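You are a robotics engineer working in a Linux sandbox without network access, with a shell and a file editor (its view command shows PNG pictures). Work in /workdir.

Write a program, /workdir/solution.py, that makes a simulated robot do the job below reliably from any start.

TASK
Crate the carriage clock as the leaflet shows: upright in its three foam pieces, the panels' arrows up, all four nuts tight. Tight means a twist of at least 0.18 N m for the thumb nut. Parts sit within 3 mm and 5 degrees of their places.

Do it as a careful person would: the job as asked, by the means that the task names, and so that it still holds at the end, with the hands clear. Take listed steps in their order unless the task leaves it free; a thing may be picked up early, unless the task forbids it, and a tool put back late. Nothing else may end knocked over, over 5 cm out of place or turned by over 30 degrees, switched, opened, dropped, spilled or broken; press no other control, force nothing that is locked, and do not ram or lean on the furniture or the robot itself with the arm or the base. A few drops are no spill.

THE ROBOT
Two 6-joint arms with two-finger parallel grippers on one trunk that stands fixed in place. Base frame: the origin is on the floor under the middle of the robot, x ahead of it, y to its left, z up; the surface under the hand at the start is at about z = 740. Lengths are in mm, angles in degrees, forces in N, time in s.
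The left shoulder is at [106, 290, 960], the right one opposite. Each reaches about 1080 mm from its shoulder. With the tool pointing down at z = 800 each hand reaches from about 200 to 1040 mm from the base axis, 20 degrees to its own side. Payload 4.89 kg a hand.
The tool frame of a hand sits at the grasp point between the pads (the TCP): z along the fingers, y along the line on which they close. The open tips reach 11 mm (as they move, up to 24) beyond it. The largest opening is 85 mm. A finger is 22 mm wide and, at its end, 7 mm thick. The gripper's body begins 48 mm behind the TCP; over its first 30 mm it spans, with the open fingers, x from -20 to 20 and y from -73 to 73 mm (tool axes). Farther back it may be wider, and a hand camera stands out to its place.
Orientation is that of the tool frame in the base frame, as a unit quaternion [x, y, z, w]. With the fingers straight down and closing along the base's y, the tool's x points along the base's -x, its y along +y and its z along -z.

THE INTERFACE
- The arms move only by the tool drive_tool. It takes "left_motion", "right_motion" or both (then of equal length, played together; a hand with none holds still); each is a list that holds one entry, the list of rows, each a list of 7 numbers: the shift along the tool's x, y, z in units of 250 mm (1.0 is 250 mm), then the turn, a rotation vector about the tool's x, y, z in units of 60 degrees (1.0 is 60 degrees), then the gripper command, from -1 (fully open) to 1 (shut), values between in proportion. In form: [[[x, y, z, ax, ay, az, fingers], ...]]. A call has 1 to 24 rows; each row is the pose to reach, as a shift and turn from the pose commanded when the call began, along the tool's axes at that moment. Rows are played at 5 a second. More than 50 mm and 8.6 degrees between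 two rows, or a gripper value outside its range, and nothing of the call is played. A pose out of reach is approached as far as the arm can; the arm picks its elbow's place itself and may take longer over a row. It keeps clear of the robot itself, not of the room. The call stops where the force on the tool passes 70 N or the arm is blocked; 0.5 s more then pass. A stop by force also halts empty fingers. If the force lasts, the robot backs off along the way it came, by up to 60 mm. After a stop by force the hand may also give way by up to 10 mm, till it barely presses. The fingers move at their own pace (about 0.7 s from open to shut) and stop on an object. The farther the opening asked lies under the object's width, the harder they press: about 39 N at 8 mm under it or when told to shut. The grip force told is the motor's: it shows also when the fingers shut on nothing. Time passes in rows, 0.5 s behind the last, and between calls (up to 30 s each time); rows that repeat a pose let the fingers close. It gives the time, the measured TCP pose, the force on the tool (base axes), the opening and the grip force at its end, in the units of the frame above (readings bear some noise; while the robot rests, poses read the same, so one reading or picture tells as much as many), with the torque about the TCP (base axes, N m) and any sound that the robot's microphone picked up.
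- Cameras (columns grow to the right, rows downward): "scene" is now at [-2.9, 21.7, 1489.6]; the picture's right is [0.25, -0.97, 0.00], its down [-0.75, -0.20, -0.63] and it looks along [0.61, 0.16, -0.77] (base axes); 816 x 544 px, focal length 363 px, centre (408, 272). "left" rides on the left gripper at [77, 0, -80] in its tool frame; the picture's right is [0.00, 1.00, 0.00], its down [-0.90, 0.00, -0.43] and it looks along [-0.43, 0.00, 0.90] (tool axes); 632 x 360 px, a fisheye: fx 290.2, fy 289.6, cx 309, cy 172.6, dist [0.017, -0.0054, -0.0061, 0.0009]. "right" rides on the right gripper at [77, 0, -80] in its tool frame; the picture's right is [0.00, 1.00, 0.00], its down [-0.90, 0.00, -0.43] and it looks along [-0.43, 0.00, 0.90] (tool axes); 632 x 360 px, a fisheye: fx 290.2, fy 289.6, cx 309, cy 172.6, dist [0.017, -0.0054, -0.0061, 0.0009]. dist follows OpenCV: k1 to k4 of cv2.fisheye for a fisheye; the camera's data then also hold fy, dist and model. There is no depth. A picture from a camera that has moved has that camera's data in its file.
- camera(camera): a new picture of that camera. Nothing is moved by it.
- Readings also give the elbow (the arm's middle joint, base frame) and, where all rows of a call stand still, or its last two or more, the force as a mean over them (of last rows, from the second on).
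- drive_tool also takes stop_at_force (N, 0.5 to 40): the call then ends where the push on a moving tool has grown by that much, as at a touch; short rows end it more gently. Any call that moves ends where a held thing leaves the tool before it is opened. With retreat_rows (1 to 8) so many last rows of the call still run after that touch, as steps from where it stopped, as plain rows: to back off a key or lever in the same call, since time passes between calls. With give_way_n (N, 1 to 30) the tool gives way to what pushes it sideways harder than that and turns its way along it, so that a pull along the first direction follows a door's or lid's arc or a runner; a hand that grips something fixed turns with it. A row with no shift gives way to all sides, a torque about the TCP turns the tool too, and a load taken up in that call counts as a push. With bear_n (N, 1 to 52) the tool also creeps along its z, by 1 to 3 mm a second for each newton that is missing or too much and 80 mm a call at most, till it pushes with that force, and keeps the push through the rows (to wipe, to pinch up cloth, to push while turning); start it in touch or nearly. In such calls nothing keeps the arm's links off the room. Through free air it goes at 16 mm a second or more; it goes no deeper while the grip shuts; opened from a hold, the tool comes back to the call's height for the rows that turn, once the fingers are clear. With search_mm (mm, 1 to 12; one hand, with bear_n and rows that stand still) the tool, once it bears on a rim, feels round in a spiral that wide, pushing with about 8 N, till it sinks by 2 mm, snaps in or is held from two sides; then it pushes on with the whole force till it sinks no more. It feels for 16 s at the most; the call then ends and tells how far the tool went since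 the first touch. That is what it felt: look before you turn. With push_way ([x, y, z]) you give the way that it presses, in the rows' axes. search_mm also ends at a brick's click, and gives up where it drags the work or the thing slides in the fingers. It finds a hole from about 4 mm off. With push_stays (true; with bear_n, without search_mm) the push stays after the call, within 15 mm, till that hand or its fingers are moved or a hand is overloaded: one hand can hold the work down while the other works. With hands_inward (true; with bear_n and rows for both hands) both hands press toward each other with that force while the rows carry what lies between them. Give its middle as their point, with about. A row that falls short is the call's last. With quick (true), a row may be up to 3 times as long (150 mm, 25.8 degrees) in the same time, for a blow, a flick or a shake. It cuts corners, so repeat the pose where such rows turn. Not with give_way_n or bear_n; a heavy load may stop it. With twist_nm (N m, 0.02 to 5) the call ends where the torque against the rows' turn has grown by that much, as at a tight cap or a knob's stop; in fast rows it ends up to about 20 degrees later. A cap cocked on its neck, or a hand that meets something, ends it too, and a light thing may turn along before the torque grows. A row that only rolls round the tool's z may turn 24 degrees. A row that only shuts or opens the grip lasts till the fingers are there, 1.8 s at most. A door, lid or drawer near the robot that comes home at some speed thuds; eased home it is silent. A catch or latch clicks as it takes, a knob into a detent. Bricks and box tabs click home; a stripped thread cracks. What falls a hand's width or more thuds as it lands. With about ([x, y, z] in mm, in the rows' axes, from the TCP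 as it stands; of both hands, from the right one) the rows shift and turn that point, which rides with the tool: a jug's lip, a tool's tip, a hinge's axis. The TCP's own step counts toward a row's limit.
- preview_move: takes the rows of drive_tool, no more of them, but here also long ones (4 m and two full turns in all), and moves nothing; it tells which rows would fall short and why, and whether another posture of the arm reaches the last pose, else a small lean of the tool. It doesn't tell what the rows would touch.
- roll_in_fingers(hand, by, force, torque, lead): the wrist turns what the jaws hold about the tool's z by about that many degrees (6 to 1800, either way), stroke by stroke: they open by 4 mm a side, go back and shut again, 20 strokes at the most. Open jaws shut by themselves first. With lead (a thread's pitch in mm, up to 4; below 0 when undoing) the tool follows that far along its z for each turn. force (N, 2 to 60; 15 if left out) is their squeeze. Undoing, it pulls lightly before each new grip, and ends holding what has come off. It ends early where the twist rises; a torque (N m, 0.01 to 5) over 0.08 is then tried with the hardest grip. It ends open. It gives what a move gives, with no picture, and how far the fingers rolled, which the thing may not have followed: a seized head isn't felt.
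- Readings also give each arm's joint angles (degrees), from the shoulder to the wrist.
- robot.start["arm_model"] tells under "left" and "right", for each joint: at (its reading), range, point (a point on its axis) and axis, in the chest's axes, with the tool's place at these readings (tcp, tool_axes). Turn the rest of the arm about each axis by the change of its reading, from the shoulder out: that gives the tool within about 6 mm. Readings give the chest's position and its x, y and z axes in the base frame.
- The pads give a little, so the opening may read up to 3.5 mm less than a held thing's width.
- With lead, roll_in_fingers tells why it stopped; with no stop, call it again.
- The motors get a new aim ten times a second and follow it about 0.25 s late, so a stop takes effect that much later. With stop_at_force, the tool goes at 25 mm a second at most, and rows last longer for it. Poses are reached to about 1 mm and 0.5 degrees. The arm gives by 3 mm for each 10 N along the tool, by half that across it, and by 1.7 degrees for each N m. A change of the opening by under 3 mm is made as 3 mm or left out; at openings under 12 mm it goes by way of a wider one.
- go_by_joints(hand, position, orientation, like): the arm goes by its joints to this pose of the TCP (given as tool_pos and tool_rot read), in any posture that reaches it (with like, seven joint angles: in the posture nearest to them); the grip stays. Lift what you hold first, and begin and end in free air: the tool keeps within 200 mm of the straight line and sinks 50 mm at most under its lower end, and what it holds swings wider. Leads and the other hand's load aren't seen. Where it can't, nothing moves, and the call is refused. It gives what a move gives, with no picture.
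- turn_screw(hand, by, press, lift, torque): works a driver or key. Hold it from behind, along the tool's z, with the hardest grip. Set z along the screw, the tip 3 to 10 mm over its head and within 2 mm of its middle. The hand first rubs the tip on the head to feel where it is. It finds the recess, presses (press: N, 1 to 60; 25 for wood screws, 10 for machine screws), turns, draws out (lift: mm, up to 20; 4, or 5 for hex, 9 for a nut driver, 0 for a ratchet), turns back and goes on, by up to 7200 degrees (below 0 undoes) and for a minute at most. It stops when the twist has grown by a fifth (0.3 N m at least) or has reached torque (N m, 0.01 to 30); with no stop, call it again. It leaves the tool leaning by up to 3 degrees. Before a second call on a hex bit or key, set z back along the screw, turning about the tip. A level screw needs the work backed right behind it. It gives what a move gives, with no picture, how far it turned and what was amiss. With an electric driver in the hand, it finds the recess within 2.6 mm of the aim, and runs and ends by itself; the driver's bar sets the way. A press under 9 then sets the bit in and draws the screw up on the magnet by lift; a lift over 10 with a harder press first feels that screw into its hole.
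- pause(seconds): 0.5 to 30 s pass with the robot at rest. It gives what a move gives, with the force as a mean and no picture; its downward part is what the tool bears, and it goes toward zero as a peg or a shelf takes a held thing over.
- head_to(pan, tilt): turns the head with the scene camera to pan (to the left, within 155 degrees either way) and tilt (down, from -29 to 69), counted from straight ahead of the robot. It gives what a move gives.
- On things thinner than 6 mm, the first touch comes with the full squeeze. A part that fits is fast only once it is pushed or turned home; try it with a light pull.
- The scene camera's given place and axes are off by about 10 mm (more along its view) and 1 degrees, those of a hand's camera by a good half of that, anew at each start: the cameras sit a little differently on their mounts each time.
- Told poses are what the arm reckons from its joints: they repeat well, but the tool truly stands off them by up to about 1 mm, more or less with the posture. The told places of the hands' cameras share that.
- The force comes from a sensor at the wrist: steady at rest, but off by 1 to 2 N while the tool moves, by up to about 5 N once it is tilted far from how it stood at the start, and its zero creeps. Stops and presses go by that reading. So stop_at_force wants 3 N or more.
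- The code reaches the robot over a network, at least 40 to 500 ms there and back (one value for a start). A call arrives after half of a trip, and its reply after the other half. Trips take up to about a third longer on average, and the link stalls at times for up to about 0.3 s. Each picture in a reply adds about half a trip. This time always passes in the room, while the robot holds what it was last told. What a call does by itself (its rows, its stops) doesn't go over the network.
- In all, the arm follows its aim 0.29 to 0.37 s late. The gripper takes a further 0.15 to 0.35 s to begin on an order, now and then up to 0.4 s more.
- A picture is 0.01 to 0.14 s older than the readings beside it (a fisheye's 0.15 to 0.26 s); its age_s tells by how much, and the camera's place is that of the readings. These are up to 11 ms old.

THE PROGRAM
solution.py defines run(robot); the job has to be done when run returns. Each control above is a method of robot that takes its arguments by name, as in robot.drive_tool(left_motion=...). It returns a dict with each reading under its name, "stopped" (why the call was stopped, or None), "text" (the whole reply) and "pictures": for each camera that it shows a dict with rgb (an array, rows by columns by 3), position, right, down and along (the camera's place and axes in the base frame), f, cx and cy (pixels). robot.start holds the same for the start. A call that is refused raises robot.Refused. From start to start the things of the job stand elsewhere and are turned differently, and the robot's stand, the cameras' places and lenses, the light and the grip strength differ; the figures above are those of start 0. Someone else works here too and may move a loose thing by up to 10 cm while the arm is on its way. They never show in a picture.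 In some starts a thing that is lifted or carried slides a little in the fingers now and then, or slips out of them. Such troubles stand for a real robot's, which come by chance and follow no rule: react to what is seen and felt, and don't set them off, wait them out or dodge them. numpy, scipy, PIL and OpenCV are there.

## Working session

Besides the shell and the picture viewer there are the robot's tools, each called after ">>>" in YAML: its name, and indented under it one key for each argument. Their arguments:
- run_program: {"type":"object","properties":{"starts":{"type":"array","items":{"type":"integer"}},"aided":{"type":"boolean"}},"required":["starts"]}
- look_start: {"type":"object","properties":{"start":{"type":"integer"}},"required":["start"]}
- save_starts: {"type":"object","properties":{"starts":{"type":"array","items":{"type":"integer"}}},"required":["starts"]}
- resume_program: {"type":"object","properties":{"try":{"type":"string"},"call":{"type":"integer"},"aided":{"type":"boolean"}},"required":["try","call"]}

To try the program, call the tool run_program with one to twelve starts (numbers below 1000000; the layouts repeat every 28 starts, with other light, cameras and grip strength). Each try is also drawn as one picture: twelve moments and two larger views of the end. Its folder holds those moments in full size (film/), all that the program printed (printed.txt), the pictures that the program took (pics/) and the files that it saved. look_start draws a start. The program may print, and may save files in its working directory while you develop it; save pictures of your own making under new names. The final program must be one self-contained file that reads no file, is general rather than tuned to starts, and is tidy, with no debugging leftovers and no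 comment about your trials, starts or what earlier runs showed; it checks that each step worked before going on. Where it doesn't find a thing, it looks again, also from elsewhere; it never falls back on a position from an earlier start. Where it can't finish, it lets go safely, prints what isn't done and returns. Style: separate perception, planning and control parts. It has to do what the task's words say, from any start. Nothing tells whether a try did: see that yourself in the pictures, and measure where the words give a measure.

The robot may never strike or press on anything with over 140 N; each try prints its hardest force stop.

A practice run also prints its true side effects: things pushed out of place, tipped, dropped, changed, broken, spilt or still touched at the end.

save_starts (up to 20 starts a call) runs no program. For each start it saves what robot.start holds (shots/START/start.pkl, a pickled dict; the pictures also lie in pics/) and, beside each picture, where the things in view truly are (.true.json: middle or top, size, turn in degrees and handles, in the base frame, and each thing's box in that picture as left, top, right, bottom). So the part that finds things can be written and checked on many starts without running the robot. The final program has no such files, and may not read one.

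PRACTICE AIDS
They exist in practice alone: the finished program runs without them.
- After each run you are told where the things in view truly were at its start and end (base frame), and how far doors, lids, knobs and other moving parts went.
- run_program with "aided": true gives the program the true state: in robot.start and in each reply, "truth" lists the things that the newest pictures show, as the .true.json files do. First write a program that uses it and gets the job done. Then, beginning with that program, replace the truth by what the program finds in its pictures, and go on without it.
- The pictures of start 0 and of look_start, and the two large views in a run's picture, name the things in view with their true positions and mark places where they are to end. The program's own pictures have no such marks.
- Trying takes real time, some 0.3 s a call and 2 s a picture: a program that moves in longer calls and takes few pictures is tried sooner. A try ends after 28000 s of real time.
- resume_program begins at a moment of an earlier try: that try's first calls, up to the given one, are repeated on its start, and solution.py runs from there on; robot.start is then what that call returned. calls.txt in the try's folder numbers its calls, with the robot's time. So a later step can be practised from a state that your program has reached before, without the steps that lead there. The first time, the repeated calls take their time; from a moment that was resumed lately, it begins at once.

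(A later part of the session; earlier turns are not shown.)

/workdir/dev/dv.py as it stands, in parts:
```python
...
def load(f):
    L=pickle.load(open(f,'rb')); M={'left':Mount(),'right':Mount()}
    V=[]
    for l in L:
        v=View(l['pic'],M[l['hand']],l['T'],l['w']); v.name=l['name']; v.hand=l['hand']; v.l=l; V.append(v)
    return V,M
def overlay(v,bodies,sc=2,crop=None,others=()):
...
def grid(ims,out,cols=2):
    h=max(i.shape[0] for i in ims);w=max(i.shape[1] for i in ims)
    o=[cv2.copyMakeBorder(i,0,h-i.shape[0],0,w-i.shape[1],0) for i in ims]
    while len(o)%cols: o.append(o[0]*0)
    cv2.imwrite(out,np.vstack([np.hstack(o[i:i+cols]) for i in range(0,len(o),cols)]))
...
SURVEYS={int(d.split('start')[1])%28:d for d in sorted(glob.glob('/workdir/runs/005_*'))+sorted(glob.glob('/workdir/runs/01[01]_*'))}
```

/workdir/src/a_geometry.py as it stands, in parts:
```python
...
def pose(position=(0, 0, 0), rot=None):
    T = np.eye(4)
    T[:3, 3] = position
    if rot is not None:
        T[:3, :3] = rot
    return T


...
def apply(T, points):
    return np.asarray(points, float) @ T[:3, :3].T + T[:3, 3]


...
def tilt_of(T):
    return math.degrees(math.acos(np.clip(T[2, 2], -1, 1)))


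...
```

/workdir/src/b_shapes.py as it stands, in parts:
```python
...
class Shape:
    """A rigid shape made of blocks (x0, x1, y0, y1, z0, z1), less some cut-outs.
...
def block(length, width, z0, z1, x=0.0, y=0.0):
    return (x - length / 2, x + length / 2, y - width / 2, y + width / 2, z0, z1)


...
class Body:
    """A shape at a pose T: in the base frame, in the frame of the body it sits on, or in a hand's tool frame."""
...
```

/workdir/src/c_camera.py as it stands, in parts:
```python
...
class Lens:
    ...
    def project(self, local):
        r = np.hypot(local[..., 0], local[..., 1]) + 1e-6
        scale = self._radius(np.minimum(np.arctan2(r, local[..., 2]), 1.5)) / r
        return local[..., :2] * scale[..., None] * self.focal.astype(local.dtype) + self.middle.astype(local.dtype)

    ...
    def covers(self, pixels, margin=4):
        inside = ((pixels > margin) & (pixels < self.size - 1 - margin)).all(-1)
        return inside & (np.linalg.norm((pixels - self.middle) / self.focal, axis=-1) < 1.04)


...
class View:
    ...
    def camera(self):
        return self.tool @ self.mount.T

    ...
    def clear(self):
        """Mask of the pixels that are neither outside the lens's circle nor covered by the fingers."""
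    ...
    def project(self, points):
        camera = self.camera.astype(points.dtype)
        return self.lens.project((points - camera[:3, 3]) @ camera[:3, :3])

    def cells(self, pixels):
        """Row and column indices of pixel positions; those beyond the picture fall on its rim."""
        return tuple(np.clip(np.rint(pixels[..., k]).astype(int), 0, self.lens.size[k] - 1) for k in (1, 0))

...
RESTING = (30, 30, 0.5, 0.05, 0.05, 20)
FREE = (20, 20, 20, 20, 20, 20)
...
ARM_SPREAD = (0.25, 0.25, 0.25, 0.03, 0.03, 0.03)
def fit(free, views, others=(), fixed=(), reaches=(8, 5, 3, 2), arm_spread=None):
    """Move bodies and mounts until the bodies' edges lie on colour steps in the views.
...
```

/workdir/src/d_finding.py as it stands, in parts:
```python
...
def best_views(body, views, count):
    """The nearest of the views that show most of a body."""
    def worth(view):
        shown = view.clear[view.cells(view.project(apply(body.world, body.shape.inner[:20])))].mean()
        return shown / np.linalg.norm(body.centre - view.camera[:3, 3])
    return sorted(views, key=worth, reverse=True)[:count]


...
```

```bash
cd /workdir && (dev/py dev/tfind.py $(seq 0 13) > /tmp/f1.txt 2>&1 &  dev/py dev/tfind.py $(seq 14 27) > /tmp/f2.txt 2>&1; wait); cat /tmp/f1.txt /tmp/f2.txt | sed 's/0\.\([0-9][0-9]\)/\1/g'
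```

```text
0 24s base[69|16] cradle[73|21] collar[72|18] pad[72|01] clock[68|18] top[68|19] bar[80 80|33] pegboard[79|61] panel[73 72 70 66|00] post[78 77 72 70|30] rack[|12] !!MISSING nut[75 74 72|27] !!MISSING
1 24s base[63|21] cradle[75|13] collar[68|21] pad[62 !!BAD(4mm,y0,t0@[481 488 750])|01] clock[54|22] top[74|27] bar[76 75|28] pegboard[46|44] panel[75 73 69 66|00] post[76 74 !!BAD(2mm,y90,t0@[ 447 -177  803]) 73 72|29] rack[|26] !!MISSING nut[72 71 71 69|00]
2 24s base[68|14] cradle[82|19] collar[74|24] pad[41|17] clock[51|22] top[72|19] bar[61 55|26] pegboard[74|41] panel[75 68 68|25] !!MISSING post[81 !!BAD(1mm,y90,t0@[ 399 -145  795]) 80 78 76|41] rack[67|13] nut[76 75 74 67|00]
3 24s base[68|09] cradle[80|11] collar[80 !!BAD(4mm,y1,t0@[752 526 767])|24] pad[73 !!BAD(4mm,y0,t0@[590 572 750])|03] clock[70 !!BAD(4mm,y0,t0@[702 397 778])|19] top[74|23] bar[84 81|36] pegboard[65|41] panel[70 68 66 63|00] post[84 80 80 74|39](3s) rack[72|06] nut[77 77 71 49|00]
4 25s base[67|16] cradle[80|16] collar[73|27] pad[73|03] clock[51|23] top[69|53] bar[83 81|30] pegboard[75|34] panel[74 73 71 58|00] post[80 78 78 75|00](3s) rack[65|05] nut[74 72 71 68|00]
5 25s base[72|15] cradle[77|22] collar[80|25] pad[72|01] clock[73|26] top[66|58] bar[85 83|35] pegboard[62|43] panel[79 78 73 66|30] post[82 !!BAD(2mm,y89,t0@[ 634 -189  795]) 80 79 78|33](4s) rack[73|05] nut[79 78 77 77|00]
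6 21s base[63|12] cradle[75|12] collar[72|23] pad[72 !!BAD(4mm,y0,t0@[631 384 750])|01] clock[68|18] top[67|19] bar[83 73|30] pegboard[71|44] panel[73 68 67 65|00] post[78 77 76 72|40] rack[67|14] nut[75 75 72 71|00]
7 21s base[73|17] cradle[85|25] collar[78|26] pad[74|01] clock[56|16] top[80|13] bar[91 85|28] pegboard[64|43] panel[82 79 74 72|00] post[82 81 81 81|00] rack[74|29] nut[79 78 77 76|33]
8 21s base[65|08] cradle[83|19] collar[74|18] pad[50 !!BAD(4mm,y0,t0@[500 410 750])|15] clock[67|25] top[66|24] bar[64 58|25] pegboard[73|33] panel[73 70 !!BAD(4mm,y0,t3@[ 476 -400  800]) 66 45 !!BAD(4mm,y4,t2@[ 476 -400  800])|00] post[77 77 75 74|42] rack[62|20] nut[73 72 72 69|34]
9 22s base[70|09] cradle[76|19] collar[79|22] pad[68|01] clock[69|18] top[74|03] bar[84 84|03] pegboard[72|42] panel[74 74 71 71|00] post[82 82 82 !!BAD(2mm,y91,t0@[ 503 -121  803]) 73 !!BAD(2mm,y91,t0@[404 -51 795])|00] rack[73|21] nut[77 75 73 71|00]
10 23s base[66|19] cradle[79|25] collar[76|24] pad[65|01] clock[72|20] top[69|12] bar[84 83|28] pegboard[67|39] panel[79 77 71 51 !!BAD(11mm,y1,t1@[ 462 -244  800])|00] post[82 77 74 40 !!BAD(147mm,y91,t87@[ 464 -118  803])|24] rack[65|34] nut[76 75 69 67|36]
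11 27s base[68|22] cradle[70|18] collar[69|23] pad[69|01] clock[70|23] top[71|33] bar[80 78|00] pegboard[60|42] panel[73 72 72 70|00] post[80 79 78 76|35](4s) rack[70|27] nut[76 75 75 69|00]
12 24s base[67|19] cradle[78|10] collar[74|26] pad[70|01] clock[70|20] top[75|24] bar[81 79|28] pegboard[52|42] panel[79 73 67|24] !!MISSING post[81 74 74 71|37] rack[61|16] nut[75 74 74 73|00]
14 21s base[63|11] cradle[73|02] collar[70 !!BAD(4mm,y0,t0@[792 466 767])|14] pad[69|02] clock[56 !!BAD(3mm,y3,t0@[913 432 778])|19] top[61|18] bar[75 72|34] pegboard[76|39] panel[72 70 64 56 !!BAD(6mm,y1,t3@[ 628 -322  800])|00] post[75 75 74 73|46] rack[69|26] nut[71 69 53 52|00]
15 21s base[68|14] cradle[79|09] collar[75|23] pad[69|02] clock[64|15] top[73|24] bar[77 71|29] pegboard[58|07] panel[78 70 56 !!BAD(6mm,y0,t1@[ 507 -369  801])|32] !!MISSING post[76 74 71 !!BAD(1mm,y90,t0@[ 564 -230  803]) 70|39] rack[51|21] nut[75 74 72 71|00]
16 21s base[65|17] cradle[80|21] collar[75|19] pad[73|01] clock[64|20] top[47|34] bar[80 76|31] pegboard[63|37] panel[66 66 62 60|24] post[79 74 70 70|36] rack[62|15] nut[73 72 71 35|00]
17 20s base[69|00] cradle[79|11] collar[76|23] pad[71|00] clock[71|24] top[72|24] bar[83 77|32] pegboard[62|38] panel[72 68 68 66|00] post[77 !!BAD(2mm,y90,t0@[ 626 -171  803]) 76 74 72|27] rack[62|05] nut[78 75 74 73|53]
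18 24s base[67|16] cradle[72|05] collar[67|19] pad[64|01] clock[63|15] top[66|10] bar[74 !!BAD(4mm,y0,t0@[641 -95 746]) 71|03] pegboard[63|40] panel[84 74 69 69|00] post[80 80 76 46 !!BAD(241mm,y151,t84@[ 563 -101  803])|42](5s) rack[73|12] nut[76 75 75 74|00]
19 21s base[69|14] cradle[78|08] collar[72|21] pad[71|02] clock[62|20] top[65|25] bar[83 77|22] pegboard[49|40] panel[76 70 69 69|00] post[75 74 68 68|29] rack[66|06] nut[69 69 64 62|00]
20 23s base[72|22] cradle[75|12] collar[73|25] pad[69|01] clock[64|23] top[81|25] bar[80 78|38] pegboard[58|42] panel[77 75 71 56 !!BAD(4mm,y3,t1@[ 609 -314  800])|00] post[81 80 80 69|39] rack[73|09] nut[78 77 74 70|00]
21 21s base[60|16] cradle[70|25] collar[71|30] pad[62|01] clock[60|23] top[79|30] bar[81 76|31] pegboard[67|39] panel[77 73 69 31 !!BAD(58mm,y8,t3@[ 477 -339  800])|00] post[82 !!BAD(1mm,y90,t0@[ 495 -219  803]) 80 70 69|28] rack[68|12] nut[76 76 75 75|00]
22 22s base[59|14] cradle[68|13] collar[71|21] pad[63|01] clock[58|19] top[70|17] bar[88 80 !!BAD(4mm,y0,t0@[ 530 -140  746])|30] pegboard[71|43] panel[71 65 41 !!BAD(77mm,y28,t1@[ 444 -362  800]) 41 !!BAD(10mm,y0,t0@[ 484 -363  800])|41] post[82 81 81 79|45] rack[71|09] nut[76 75 74 74|00]
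23 24s base[73|25] cradle[81|27] collar[79|20] pad[71|01] clock[62|20] top[78|15] bar[81 79|39] pegboard[76|39] panel[75 73 71 60|51] post[84 80 80 48 !!BAD(112mm,y0,t7@[ 542 -151  760])|42](5s) rack[75|03] nut[75 75 74 72|00]
24 24s base[60|11] cradle[74|18] collar[66|23] pad[67|01] clock[43|23] top[58|12] bar[71 69|22] pegboard[53|44] panel[64 64 37 !!BAD(134mm,y74,t0@[ 456 -419  800]) 32 !!BAD(205mm,y43,t1@[ 496 -419  800])|31] post[75 72 68 37 !!BAD(159mm,y90,t90@[ 399 -269  795])|75] rack[63|11] nut[72 72 71|00] !!MISSING
25 26s base[65|12] cradle[72|16] collar[79|24] pad[67|01] clock[68|24] top[70|17] bar[84 62|39] pegboard[71|46] panel[77 75 74 73|00] post[84 83 79 79|51](3s) rack[73|08] nut[77 76 75 73|00]
26 27s base[68|17] cradle[77|21] collar[77|26] pad[65|00] clock[69|24] top[70|06] bar[76 59|36] pegboard[58|39] panel[75 69 69 68|00] post[83 80 78 76|45](4s) rack[70|20] nut[74 72 71|00] !!MISSING
27 36s base[70|16] cradle[81|07] collar[70|23] pad[71|01] clock[66|17] top[72|00] bar[84 83|28] pegboard[65|42] panel[77 71 46 !!BAD(11mm,y0,t0@[ 484 -220  800]) 38 !!BAD(20mm,y20,t1@[ 364 -215  800])|36](12s) post[82 81 !!BAD(1mm,y90,t0@[472 -48 803]) 77 76|40](3s) rack[67|03] nut[72 71 70 61|00]
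```

```bash
cd /workdir && cat > dev/vfind.py <<'E'
"""vfind.py layout:x,y,z ...  crops of the best 4 views round a point, with found bodies"""
from tfind import *
ims=[]
for a in sys.argv[1:]:
    s,p=a.split(':'); s=int(s); p=np.array(eval(p),float)
    V,M=load(SURVEYS[s]+'/log.pkl'); S=[v for v in V if v.name[0]=='s']
    bs,ms=pickle.load(open('/tmp/found%d.pkl'%s,'rb')); B=[Body(k,T) for k,T in bs]
    for h in M: M[h].T,M[h].tint=ms[h]
    for v in best_views(Body('nut',pose(p)),S,5):
        u=np.clip(v.project(p),60,v.lens.size-60); v.name='L%d'%s
        ims.append(overlay(v,B,3,(u[0]-60,u[1]-60,u[0]+60,u[1]+60)))
grid(ims,'/tmp/a.png',5)
E
dev/py dev/tfind.py 13 2>&1 | tail -3; dev/py dev/vfind.py 1:447,-177,840 9:404,-51,830 18:563,-101,830 23:542,-151,760 22:444,-362,820
```

```text
13 32s base[0.69|0.25] cradle[0.82|0.20] collar[0.73|0.26] pad[0.72|0.01] clock[0.74|0.27] top[0.75|0.42] bar[0.87 0.81|0.34] pegboard[0.53|0.42] panel[0.81 0.81 0.75 0.72|0.00] post[0.84 0.79 !!BAD(1mm,y89,t0@[625 -34 803]) 0.78 0.78|0.00](4s) rack[0.71|0.05] nut[0.79 0.79 0.77 0.76|0.00]
```

View /tmp/a.png

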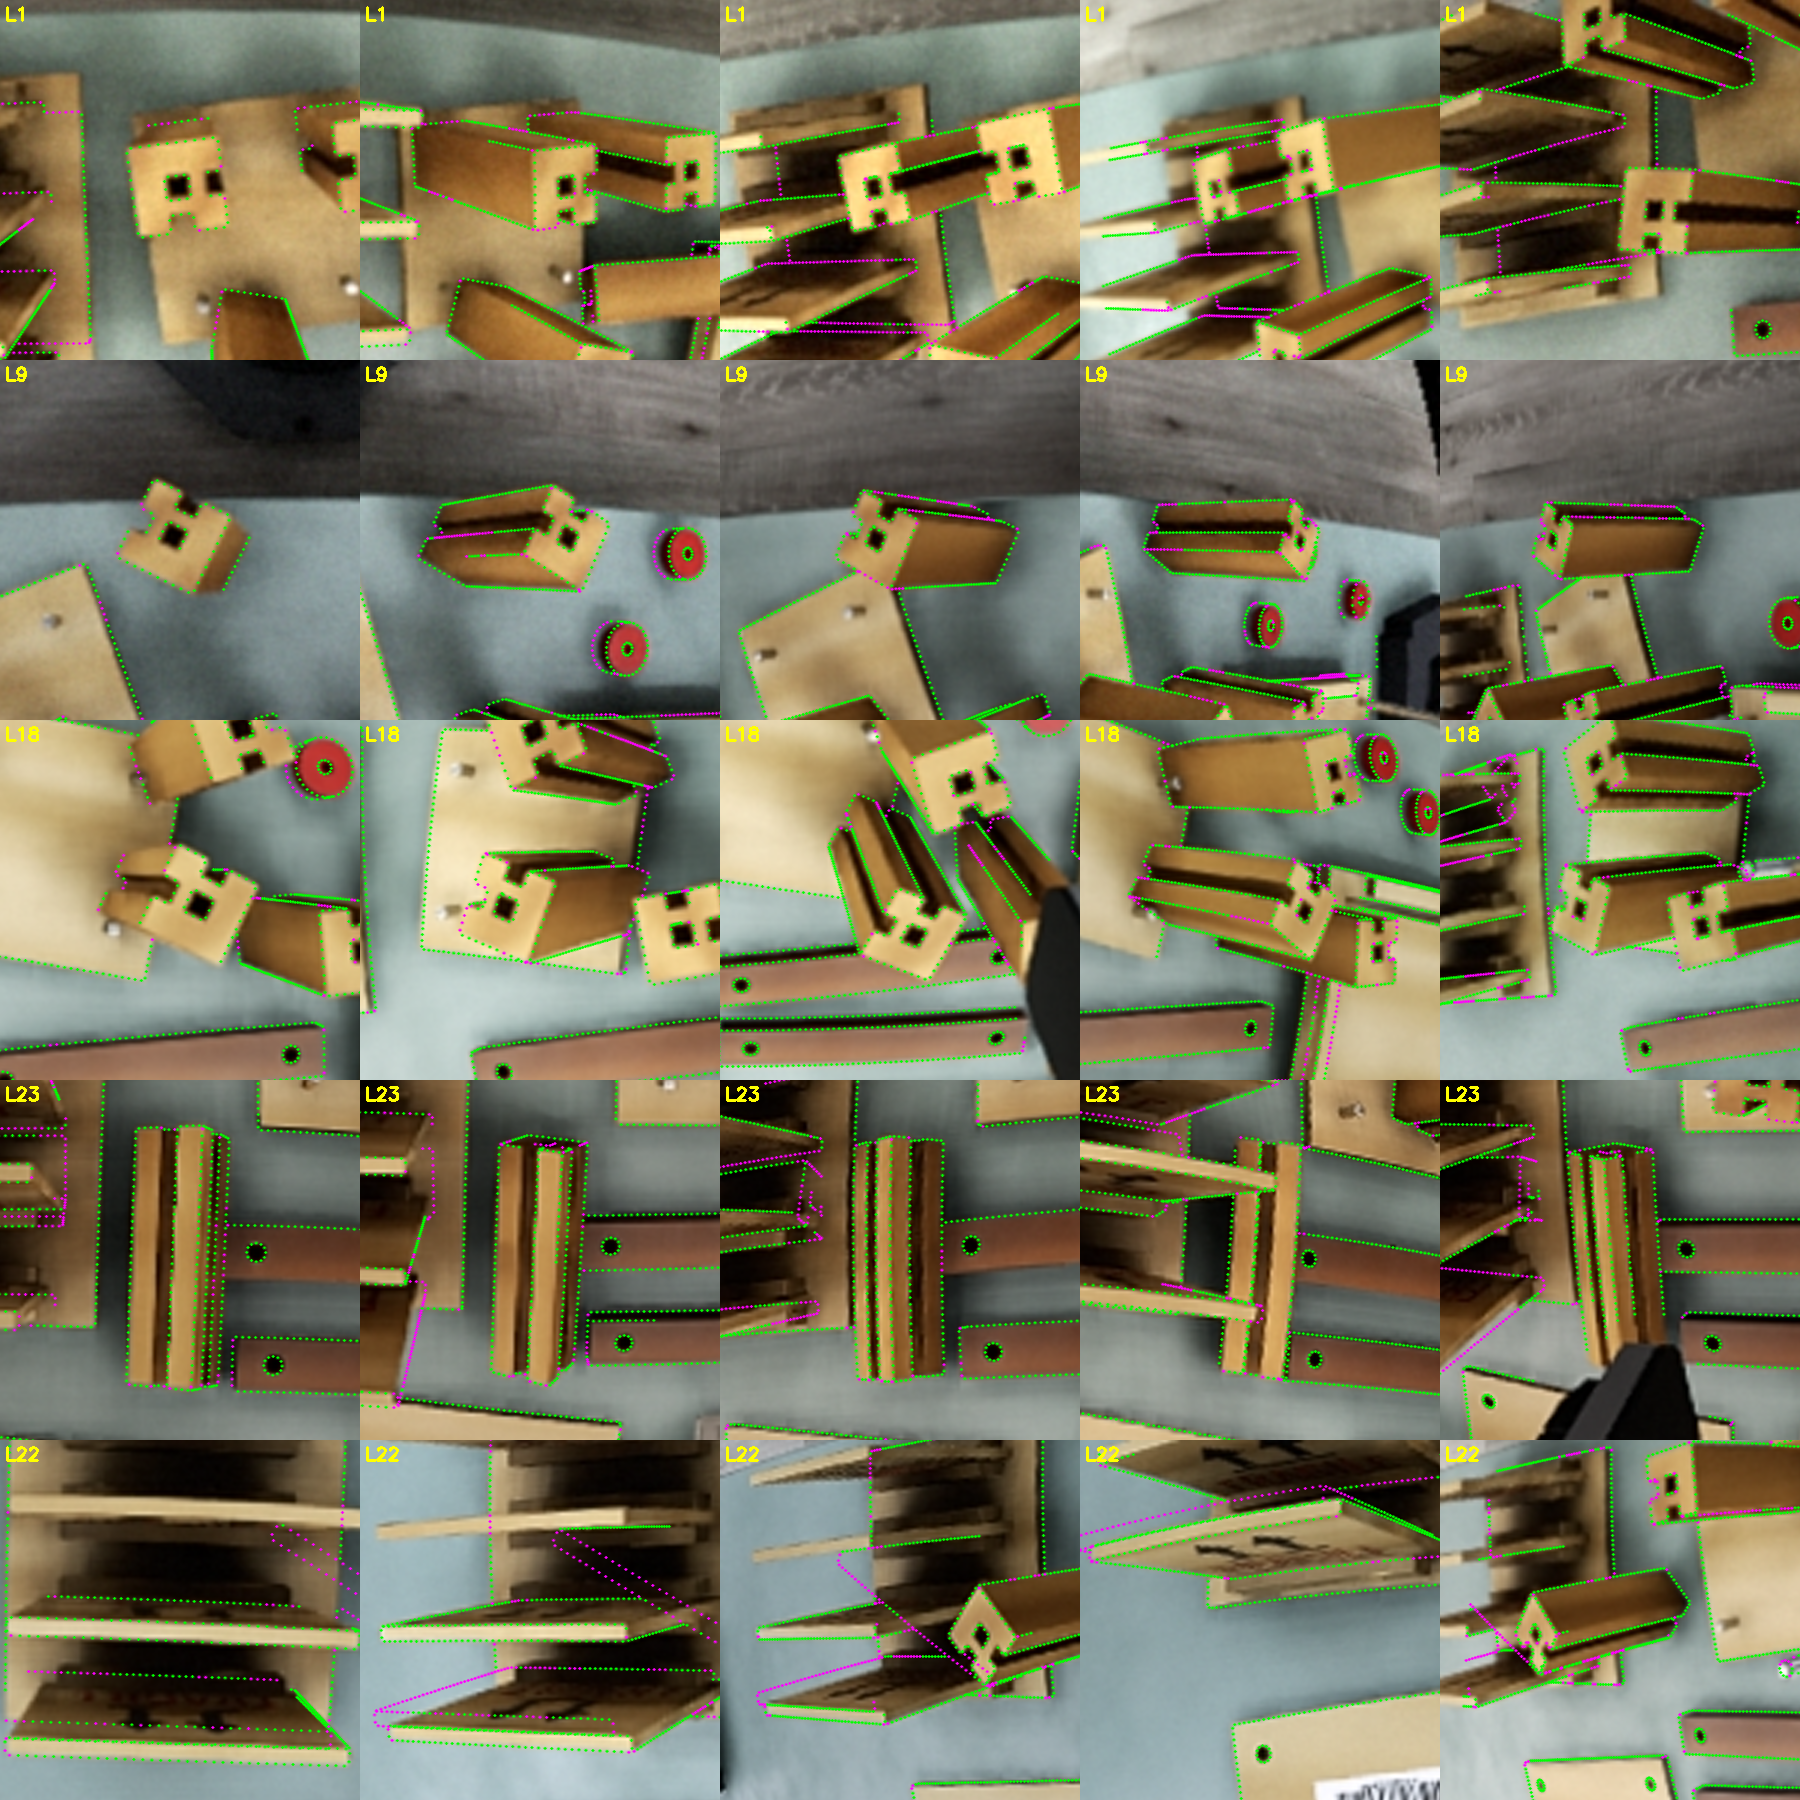

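```bash
cd /workdir && cat > /tmp/s6.py <<'E'
from tfind import *
ims=[]
for s in (3,23,1,21,19):
    V,M=load(SURVEYS[s]+'/log.pkl')
    bs,ms=pickle.load(open('/tmp/found%d.pkl'%s,'rb')); B=[Body(k,T) for k,T in bs]
    for h in M: M[h].T,M[h].tint=ms[h]
    c=[]
    for b in B:
        if b.kind!='nut': continue
        for v in V:
            if v.name[0]!='c': continue
            u=v.project(b.centre); d=v.camera[:3,3]-b.centre
            if v.clear[v.cells(u)] and v.lens.covers(u,30): c.append((np.hypot(*d[:2])/np.linalg.norm(d)**2+(1 if tilt_of(b.T)>10 else 0),v,u,b))
    c.sort(key=lambda c:-c[0])
    for _,v,u,b in c[:3]: ims.append(overlay(v,[],7,(u[0]-25,u[1]-25,u[0]+25,u[1]+25)))
    print(s,[(b.centre,tilt_of(b.T)) for b in B if b.kind=='nut'])
grid(ims,'/tmp/a.png',5)
E
dev/py /tmp/s6.py
```

```text
3 [(array([788.39, 417.46, 747.79]), 0.004883335313883945), (array([714.38, 274.42, 747.98]), 0.0050618635321722505), (array([505.17, 193.1 , 748.03]), 0.0035801826919217507), (array([487.68, 181.81, 752.78]), 88.6279758578528)]
23 [(array([391.08, 180.29, 748.38]), 0.0034388879071450404), (array([457.34,  28.02, 748.37]), 0.00124304048056017), (array([382.82, 260.58, 748.2 ]), 0.00124724700091058), (array([345.94,  81.61, 748.36]), 0.0019305559065303285)]
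1 [(array([441.03, 199.26, 748.68]), 0.0004569858832567555), (array([440.68, -28.8 , 748.42]), 8.397979823040806), (array([440.76, 109.16, 748.69]), 0.0025586915317369154), (array([589.73, 229.85, 748.62]), 0.0018005082208876076)]
21 [(array([406.05,  60.05, 748.78]), 0.004380495179292369), (array([429.59, 145.1 , 748.83]), 0.0016770207418865361), (array([418.45,  10.83, 748.59]), 0.0012528691183257886), (array([455.93,  81.02, 748.79]), 0.0032828541502497163)]
19 [(array([546.07,  86.18, 748.18]), 0.004259147110650936), (array([525.37, 265.93, 747.96]), 0.0024050253521930576), (array([695.73, 273.46, 748.03]), 0.0040210866201667445), (array([525.09, 150.99, 747.68]), 0.0032637719657602044)]
```

View /tmp/a.png

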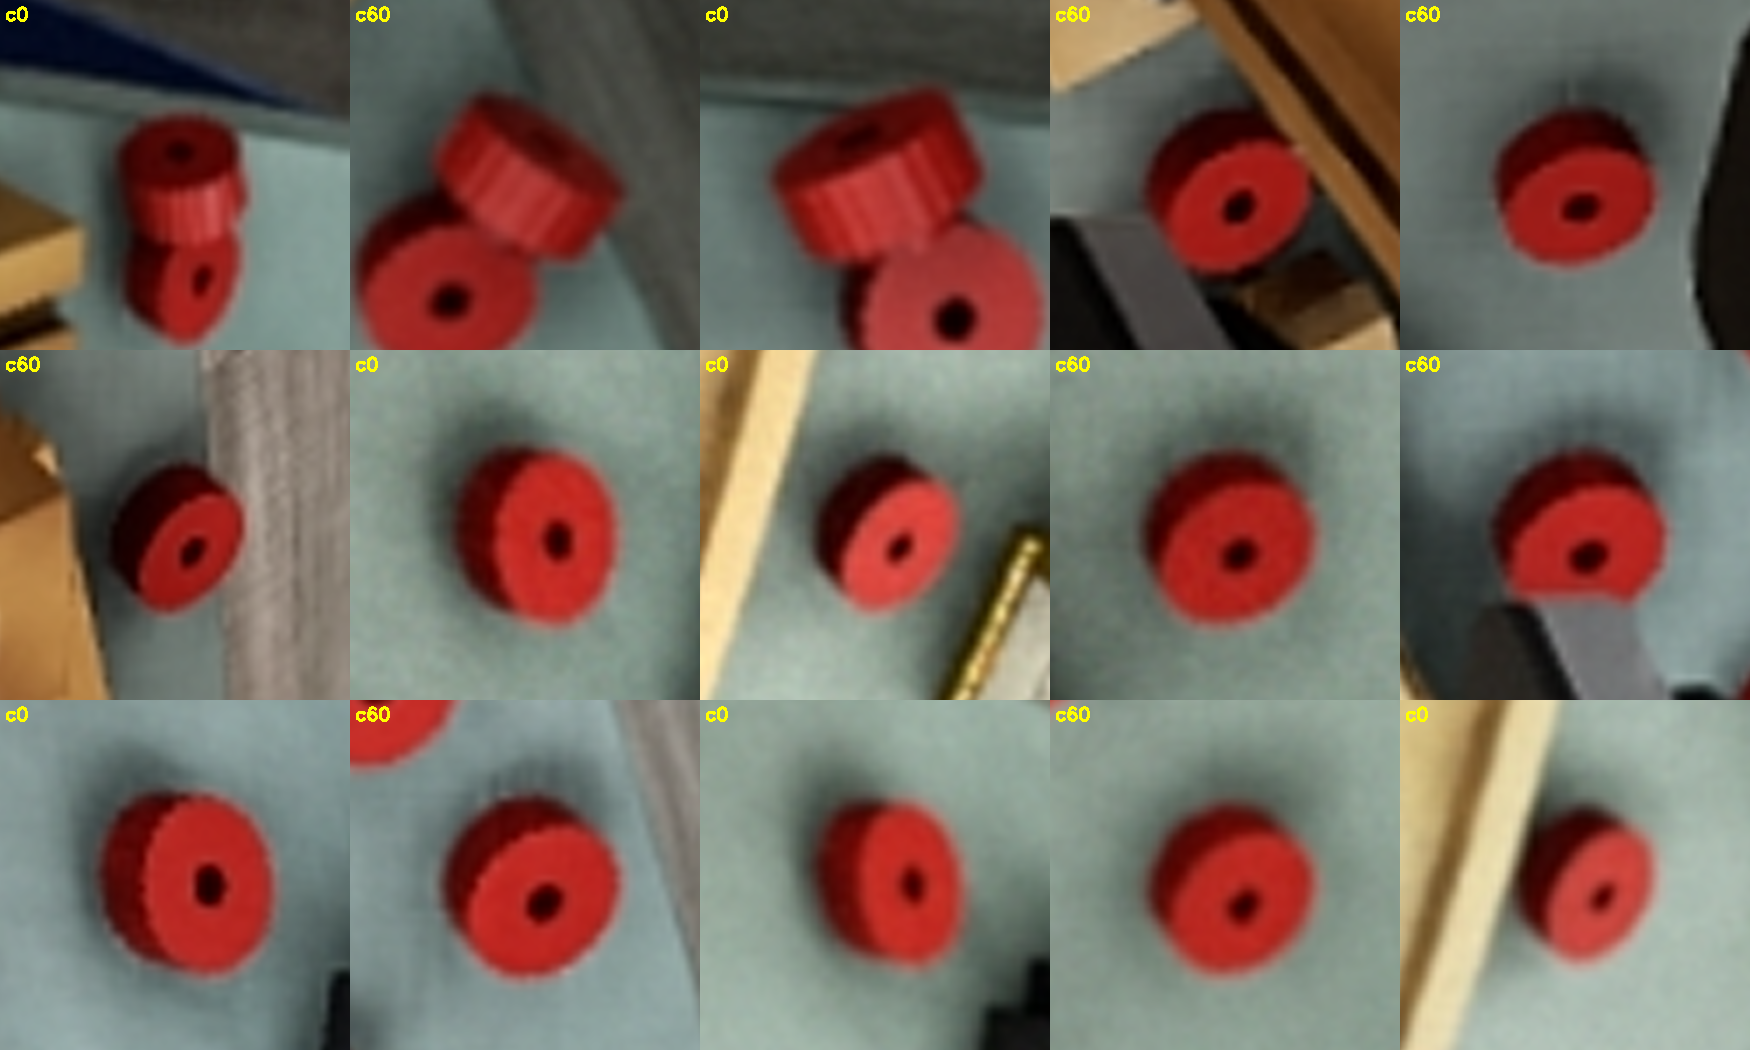

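```bash
cd /workdir && cat > /tmp/s7.py <<'E'
from tfind import *
for s in (3,23,1,21,19):
    V,M=load(SURVEYS[s]+'/log.pkl')
    bs,ms=pickle.load(open('/tmp/found%d.pkl'%s,'rb')); B=[Body(k,T) for k,T in bs]
    for h in M: M[h].T,M[h].tint=ms[h]
    R=[v for v in V if v.hand=='right']
    fit({M['right']:(1,1,1,.3,.3,.3),**{b:RESTING for b in B if b.kind in('base','bar','top','cradle')}},R,B,arm_spread=ARM_SPREAD,reaches=(3,2,2))
    for b in B:
        if b.kind!='nut': continue
        vs=best_views(b,R,7); best=[]
        for h,r in itertools.product((10,11,12,13,14),(13.5,14,14.5)):
            sh=Shape(rings=[(0,0,z,rad,f) for z,f in ((14-h,-1),(14,1)) for rad in (r,-3.)],rods=[(0,0,15-h,14,r)],extras=[block(28,28,0,14)])
            n=Body('nut',b.T.copy(),shape=sh); fit({n:(3,3,3,.1,.1,.1) if tilt_of(b.T)<20 else FREE},vs,[o for o in B if o is not b],reaches=(3,2,2))
            best.append((round(n.support,2),h,r,round(apply(n.T,(0,0,14))[2],1)))
        print(s,sorted(best)[::-1][:3])
E
dev/py /tmp/s7.py; grep -h -o "[a-z ]*nut[^;]*" runs/00[789]*/calls.txt | head -3; grep -n "nut z\|#18[3-9]\|#19[0-9]" runs/007_start9/log.txt | cut -c1-200
```

```text
3 [(0.8, 11, 13.5, np.float64(754.6)), (0.8, 10, 13.5, np.float64(754.3)), (0.78, 12, 13.5, np.float64(754.9))]
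3 [(0.82, 10, 13.5, np.float64(754.8)), (0.81, 11, 13.5, np.float64(755.0)), (0.79, 12, 13.5, np.float64(755.0))]
3 [(0.74, 11, 13.5, np.float64(755.1)), (0.74, 10, 13.5, np.float64(754.9)), (0.73, 12, 13.5, np.float64(755.1))]
3 [(0.65, 11, 13.5, np.float64(753.1)), (0.63, 10, 13.5, np.float64(753.1)), (0.62, 12, 13.5, np.float64(753.4))]
23 [(0.89, 11, 13.5, np.float64(755.2)), (0.89, 10, 13.5, np.float64(755.0)), (0.88, 12, 13.5, np.float64(755.3))]
23 [(0.9, 11, 13.5, np.float64(755.6)), (0.9, 10, 13.5, np.float64(755.4)), (0.89, 12, 13.5, np.float64(755.7))]
23 [(0.89, 11, 13.5, np.float64(754.6)), (0.89, 10, 13.5, np.float64(754.6)), (0.88, 12, 13.5, np.float64(754.8))]
23 [(0.9, 11, 13.5, np.float64(755.5)), (0.9, 10, 13.5, np.float64(755.3)), (0.89, 12, 13.5, np.float64(755.6))]
1 [(0.89, 10, 13.5, np.float64(755.6)), (0.88, 11, 13.5, np.float64(755.8)), (0.86, 12, 13.5, np.float64(755.8))]
1 [(0.86, 11, 13.5, np.float64(755.9)), (0.86, 10, 13.5, np.float64(755.7)), (0.84, 12, 13.5, np.float64(756.0))]
1 [(0.9, 10, 13.5, np.float64(755.9)), (0.89, 11, 13.5, np.float64(756.0)), (0.87, 12, 13.5, np.float64(756.0))]
1 [(0.87, 10, 13.5, np.float64(755.8)), (0.86, 11, 13.5, np.float64(755.8)), (0.85, 12, 13.5, np.float64(755.7))]
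21 [(0.91, 11, 13.5, np.float64(755.6)), (0.91, 10, 13.5, np.float64(755.5)), (0.89, 12, 13.5, np.float64(755.7))]
21 [(0.92, 10, 13.5, np.float64(755.6)), (0.91, 11, 13.5, np.float64(755.7)), (0.89, 12, 13.5, np.float64(755.7))]
21 [(0.91, 11, 13.5, np.float64(755.5)), (0.91, 10, 13.5, np.float64(755.4)), (0.9, 12, 13.5, np.float64(755.6))]
21 [(0.9, 11, 13.5, np.float64(756.0)), (0.9, 10, 13.5, np.float64(755.8)), (0.88, 12, 13.5, np.float64(756.2))]
19 [(0.88, 10, 13.5, np.float64(755.0)), (0.87, 11, 13.5, np.float64(755.1)), (0.86, 12, 13.5, np.float64(755.1))]
19 [(0.84, 10, 13.5, np.float64(754.8)), (0.82, 11, 13.5, np.float64(754.9)), (0.8, 12, 13.5, np.float64(754.9))]
19 [(0.83, 10, 13.5, np.float64(754.5)), (0.82, 12, 13.5, np.float64(754.3)), (0.82, 11, 13.5, np.float64(754.3))]
19 [(0.87, 10, 13.5, np.float64(754.8)), (0.86, 11, 13.5, np.float64(754.9)), (0.83, 12, 13.5, np.float64(754.9))]
236:   #183 drive l  1 t 256.8 [436.6, 173.7, 790.7] F [0.4, -0.2, 0.3] M [0.02, 0.06, 0.0] w 43.6 0.1  
237:   #184 drive l  1 t 257.8 [437.1, 174.0, 791.2] F [0.5, 0.3, 0.0] M [-0.06, 0.06, -0.01] w 43.6 0.0  
240:   #186 drive l  1 t 258.9 [438.4, 174.0, 790.5] F [-0.2, -0.3, 0.3] M [0.01, -0.02, -0.01] w 43.6 0.1  
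241:   #187 drive l {'stop_at_force': 4.0} 5 t 260.7 [438.0, 174.8, 766.0] F [1.2, -0.1, 0.2] M [0.0, 0.14, -0.01] w 43.6 0.1  
242:   #188 drive l {'stop_at_force': 3} 7 t 262.7 [438.2, 174.7, 762.0] F [0.9, 0.2, 0.1] M [-0.04, 0.09, -0.01] w 43.6 0.1 stopped in row 7 (left hand): the force on the tool changed by as much as w
243:   #189 drive l  1 t 263.7 [438.3, 173.7, 766.0] F [0.2, 0.0, -0.5] M [-0.03, 0.0, -0.03] w 43.6 0.1  
244:   #190 drive l  2 t 265.9 [438.3, 173.7, 766.1] F [0.2, 0.2, -0.6] M [-0.04, 0.02, -0.04] w 26.8 36.8  
245:   #191 drive l  6 t 267.9 [438.0, 173.8, 795.5] F [0.8, 0.4, -0.6] M [-0.1, 0.11, -0.02] w 26.8 36.6  
246:   #192 drive l  17 t 272.1 [506.0, 163.6, 963.8] F [-0.1, -0.3, -0.1] M [0.01, -0.03, 0.01] w 26.8 36.5  
247:   #193 drive l  1 t 273.1 [506.1, 163.7, 962.8] F [0.0, -0.2, -0.3] M [0.0, -0.02, 0.01] w 26.8 37.0  
248:   #194 drive l  1 t 274.0 [506.3, 163.6, 962.8] F [0.3, -0.5, -0.3] M [0.04, 0.02, 0.01] w 26.8 37.3  
249:   #195 drive l  1 t 275.0 [506.0, 163.7, 962.7] F [0.4, 0.1, 0.1] M [-0.03, 0.03, -0.01] w 26.8 37.4  
252:   #197 drive l  4 t 276.8 [506.9, 163.6, 943.4] F [0.5, 0.1, 0.2] M [-0.03, 0.08, 0.0] w 26.8 36.7  
255:   #199 drive l  1 t 277.9 [506.4, 162.7, 943.6] F [0.5, -0.1, -0.2] M [-0.01, 0.09, -0.02] w 26.8 36.6  
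262:nut z 167.50859586172032 0.23865519488728007
266:nut z 167.5079499500979 0.24024141761670803
270:nut z 167.47750906214242 0.23897574573482222
274:nut z 167.51562054952365 0.24491818092873147
278:nut z 167.50280974504597 0.24978854075489704
282:nut z 167.54145388498478 0.25998319505679135
```

```bash
cd /workdir && cat > /tmp/s8.py <<'E'
from tfind import *
ims=[]
for d in (SURVEYS[3],'/workdir/runs/005_start3'):
    V,M=load(d+'/log.pkl')
    bs,ms=pickle.load(open('/tmp/found3.pkl','rb')); p=np.array([490.,184,753])
    for h in M: M[h].T,M[h].tint=ms[h]
    c=[(np.linalg.norm(v.camera[:3,3]-p)-1.5*(v.camera[0,3]-490),v) for v in V if v.clear[v.cells(v.project(p))] and v.lens.covers(v.project(p),22)]
    c.sort(key=lambda c:c[0])
    for _,v in c[:5]:
        u=v.project(p); v.name=str(np.int_(v.camera[:3,3]-p)); v.rgb=(255*(v.rgb/255.)**.6).astype(np.uint8); ims.append(overlay(v,[],8,(u[0]-22,u[1]-22,u[0]+22,u[1]+22)))
grid(ims,'/tmp/a.png',5)
E
dev/py /tmp/s8.py; ls runs/009_start9/pics runs/009_start9/film | tail -30
```

```text
runs/009_start9/film:
00_278s.png
01_278s.png
02_319s.png
03_319s.png
04_319s.png
05_350s.png
06_350s.png
07_381s.png
08_381s.png
09_381s.png
10_381s.png
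11_381s.png

runs/009_start9/pics:
239_left.json
239_left.png
242_left.json
242_left.png
245_left.json
245_left.png
248_left.json
248_left.png
```

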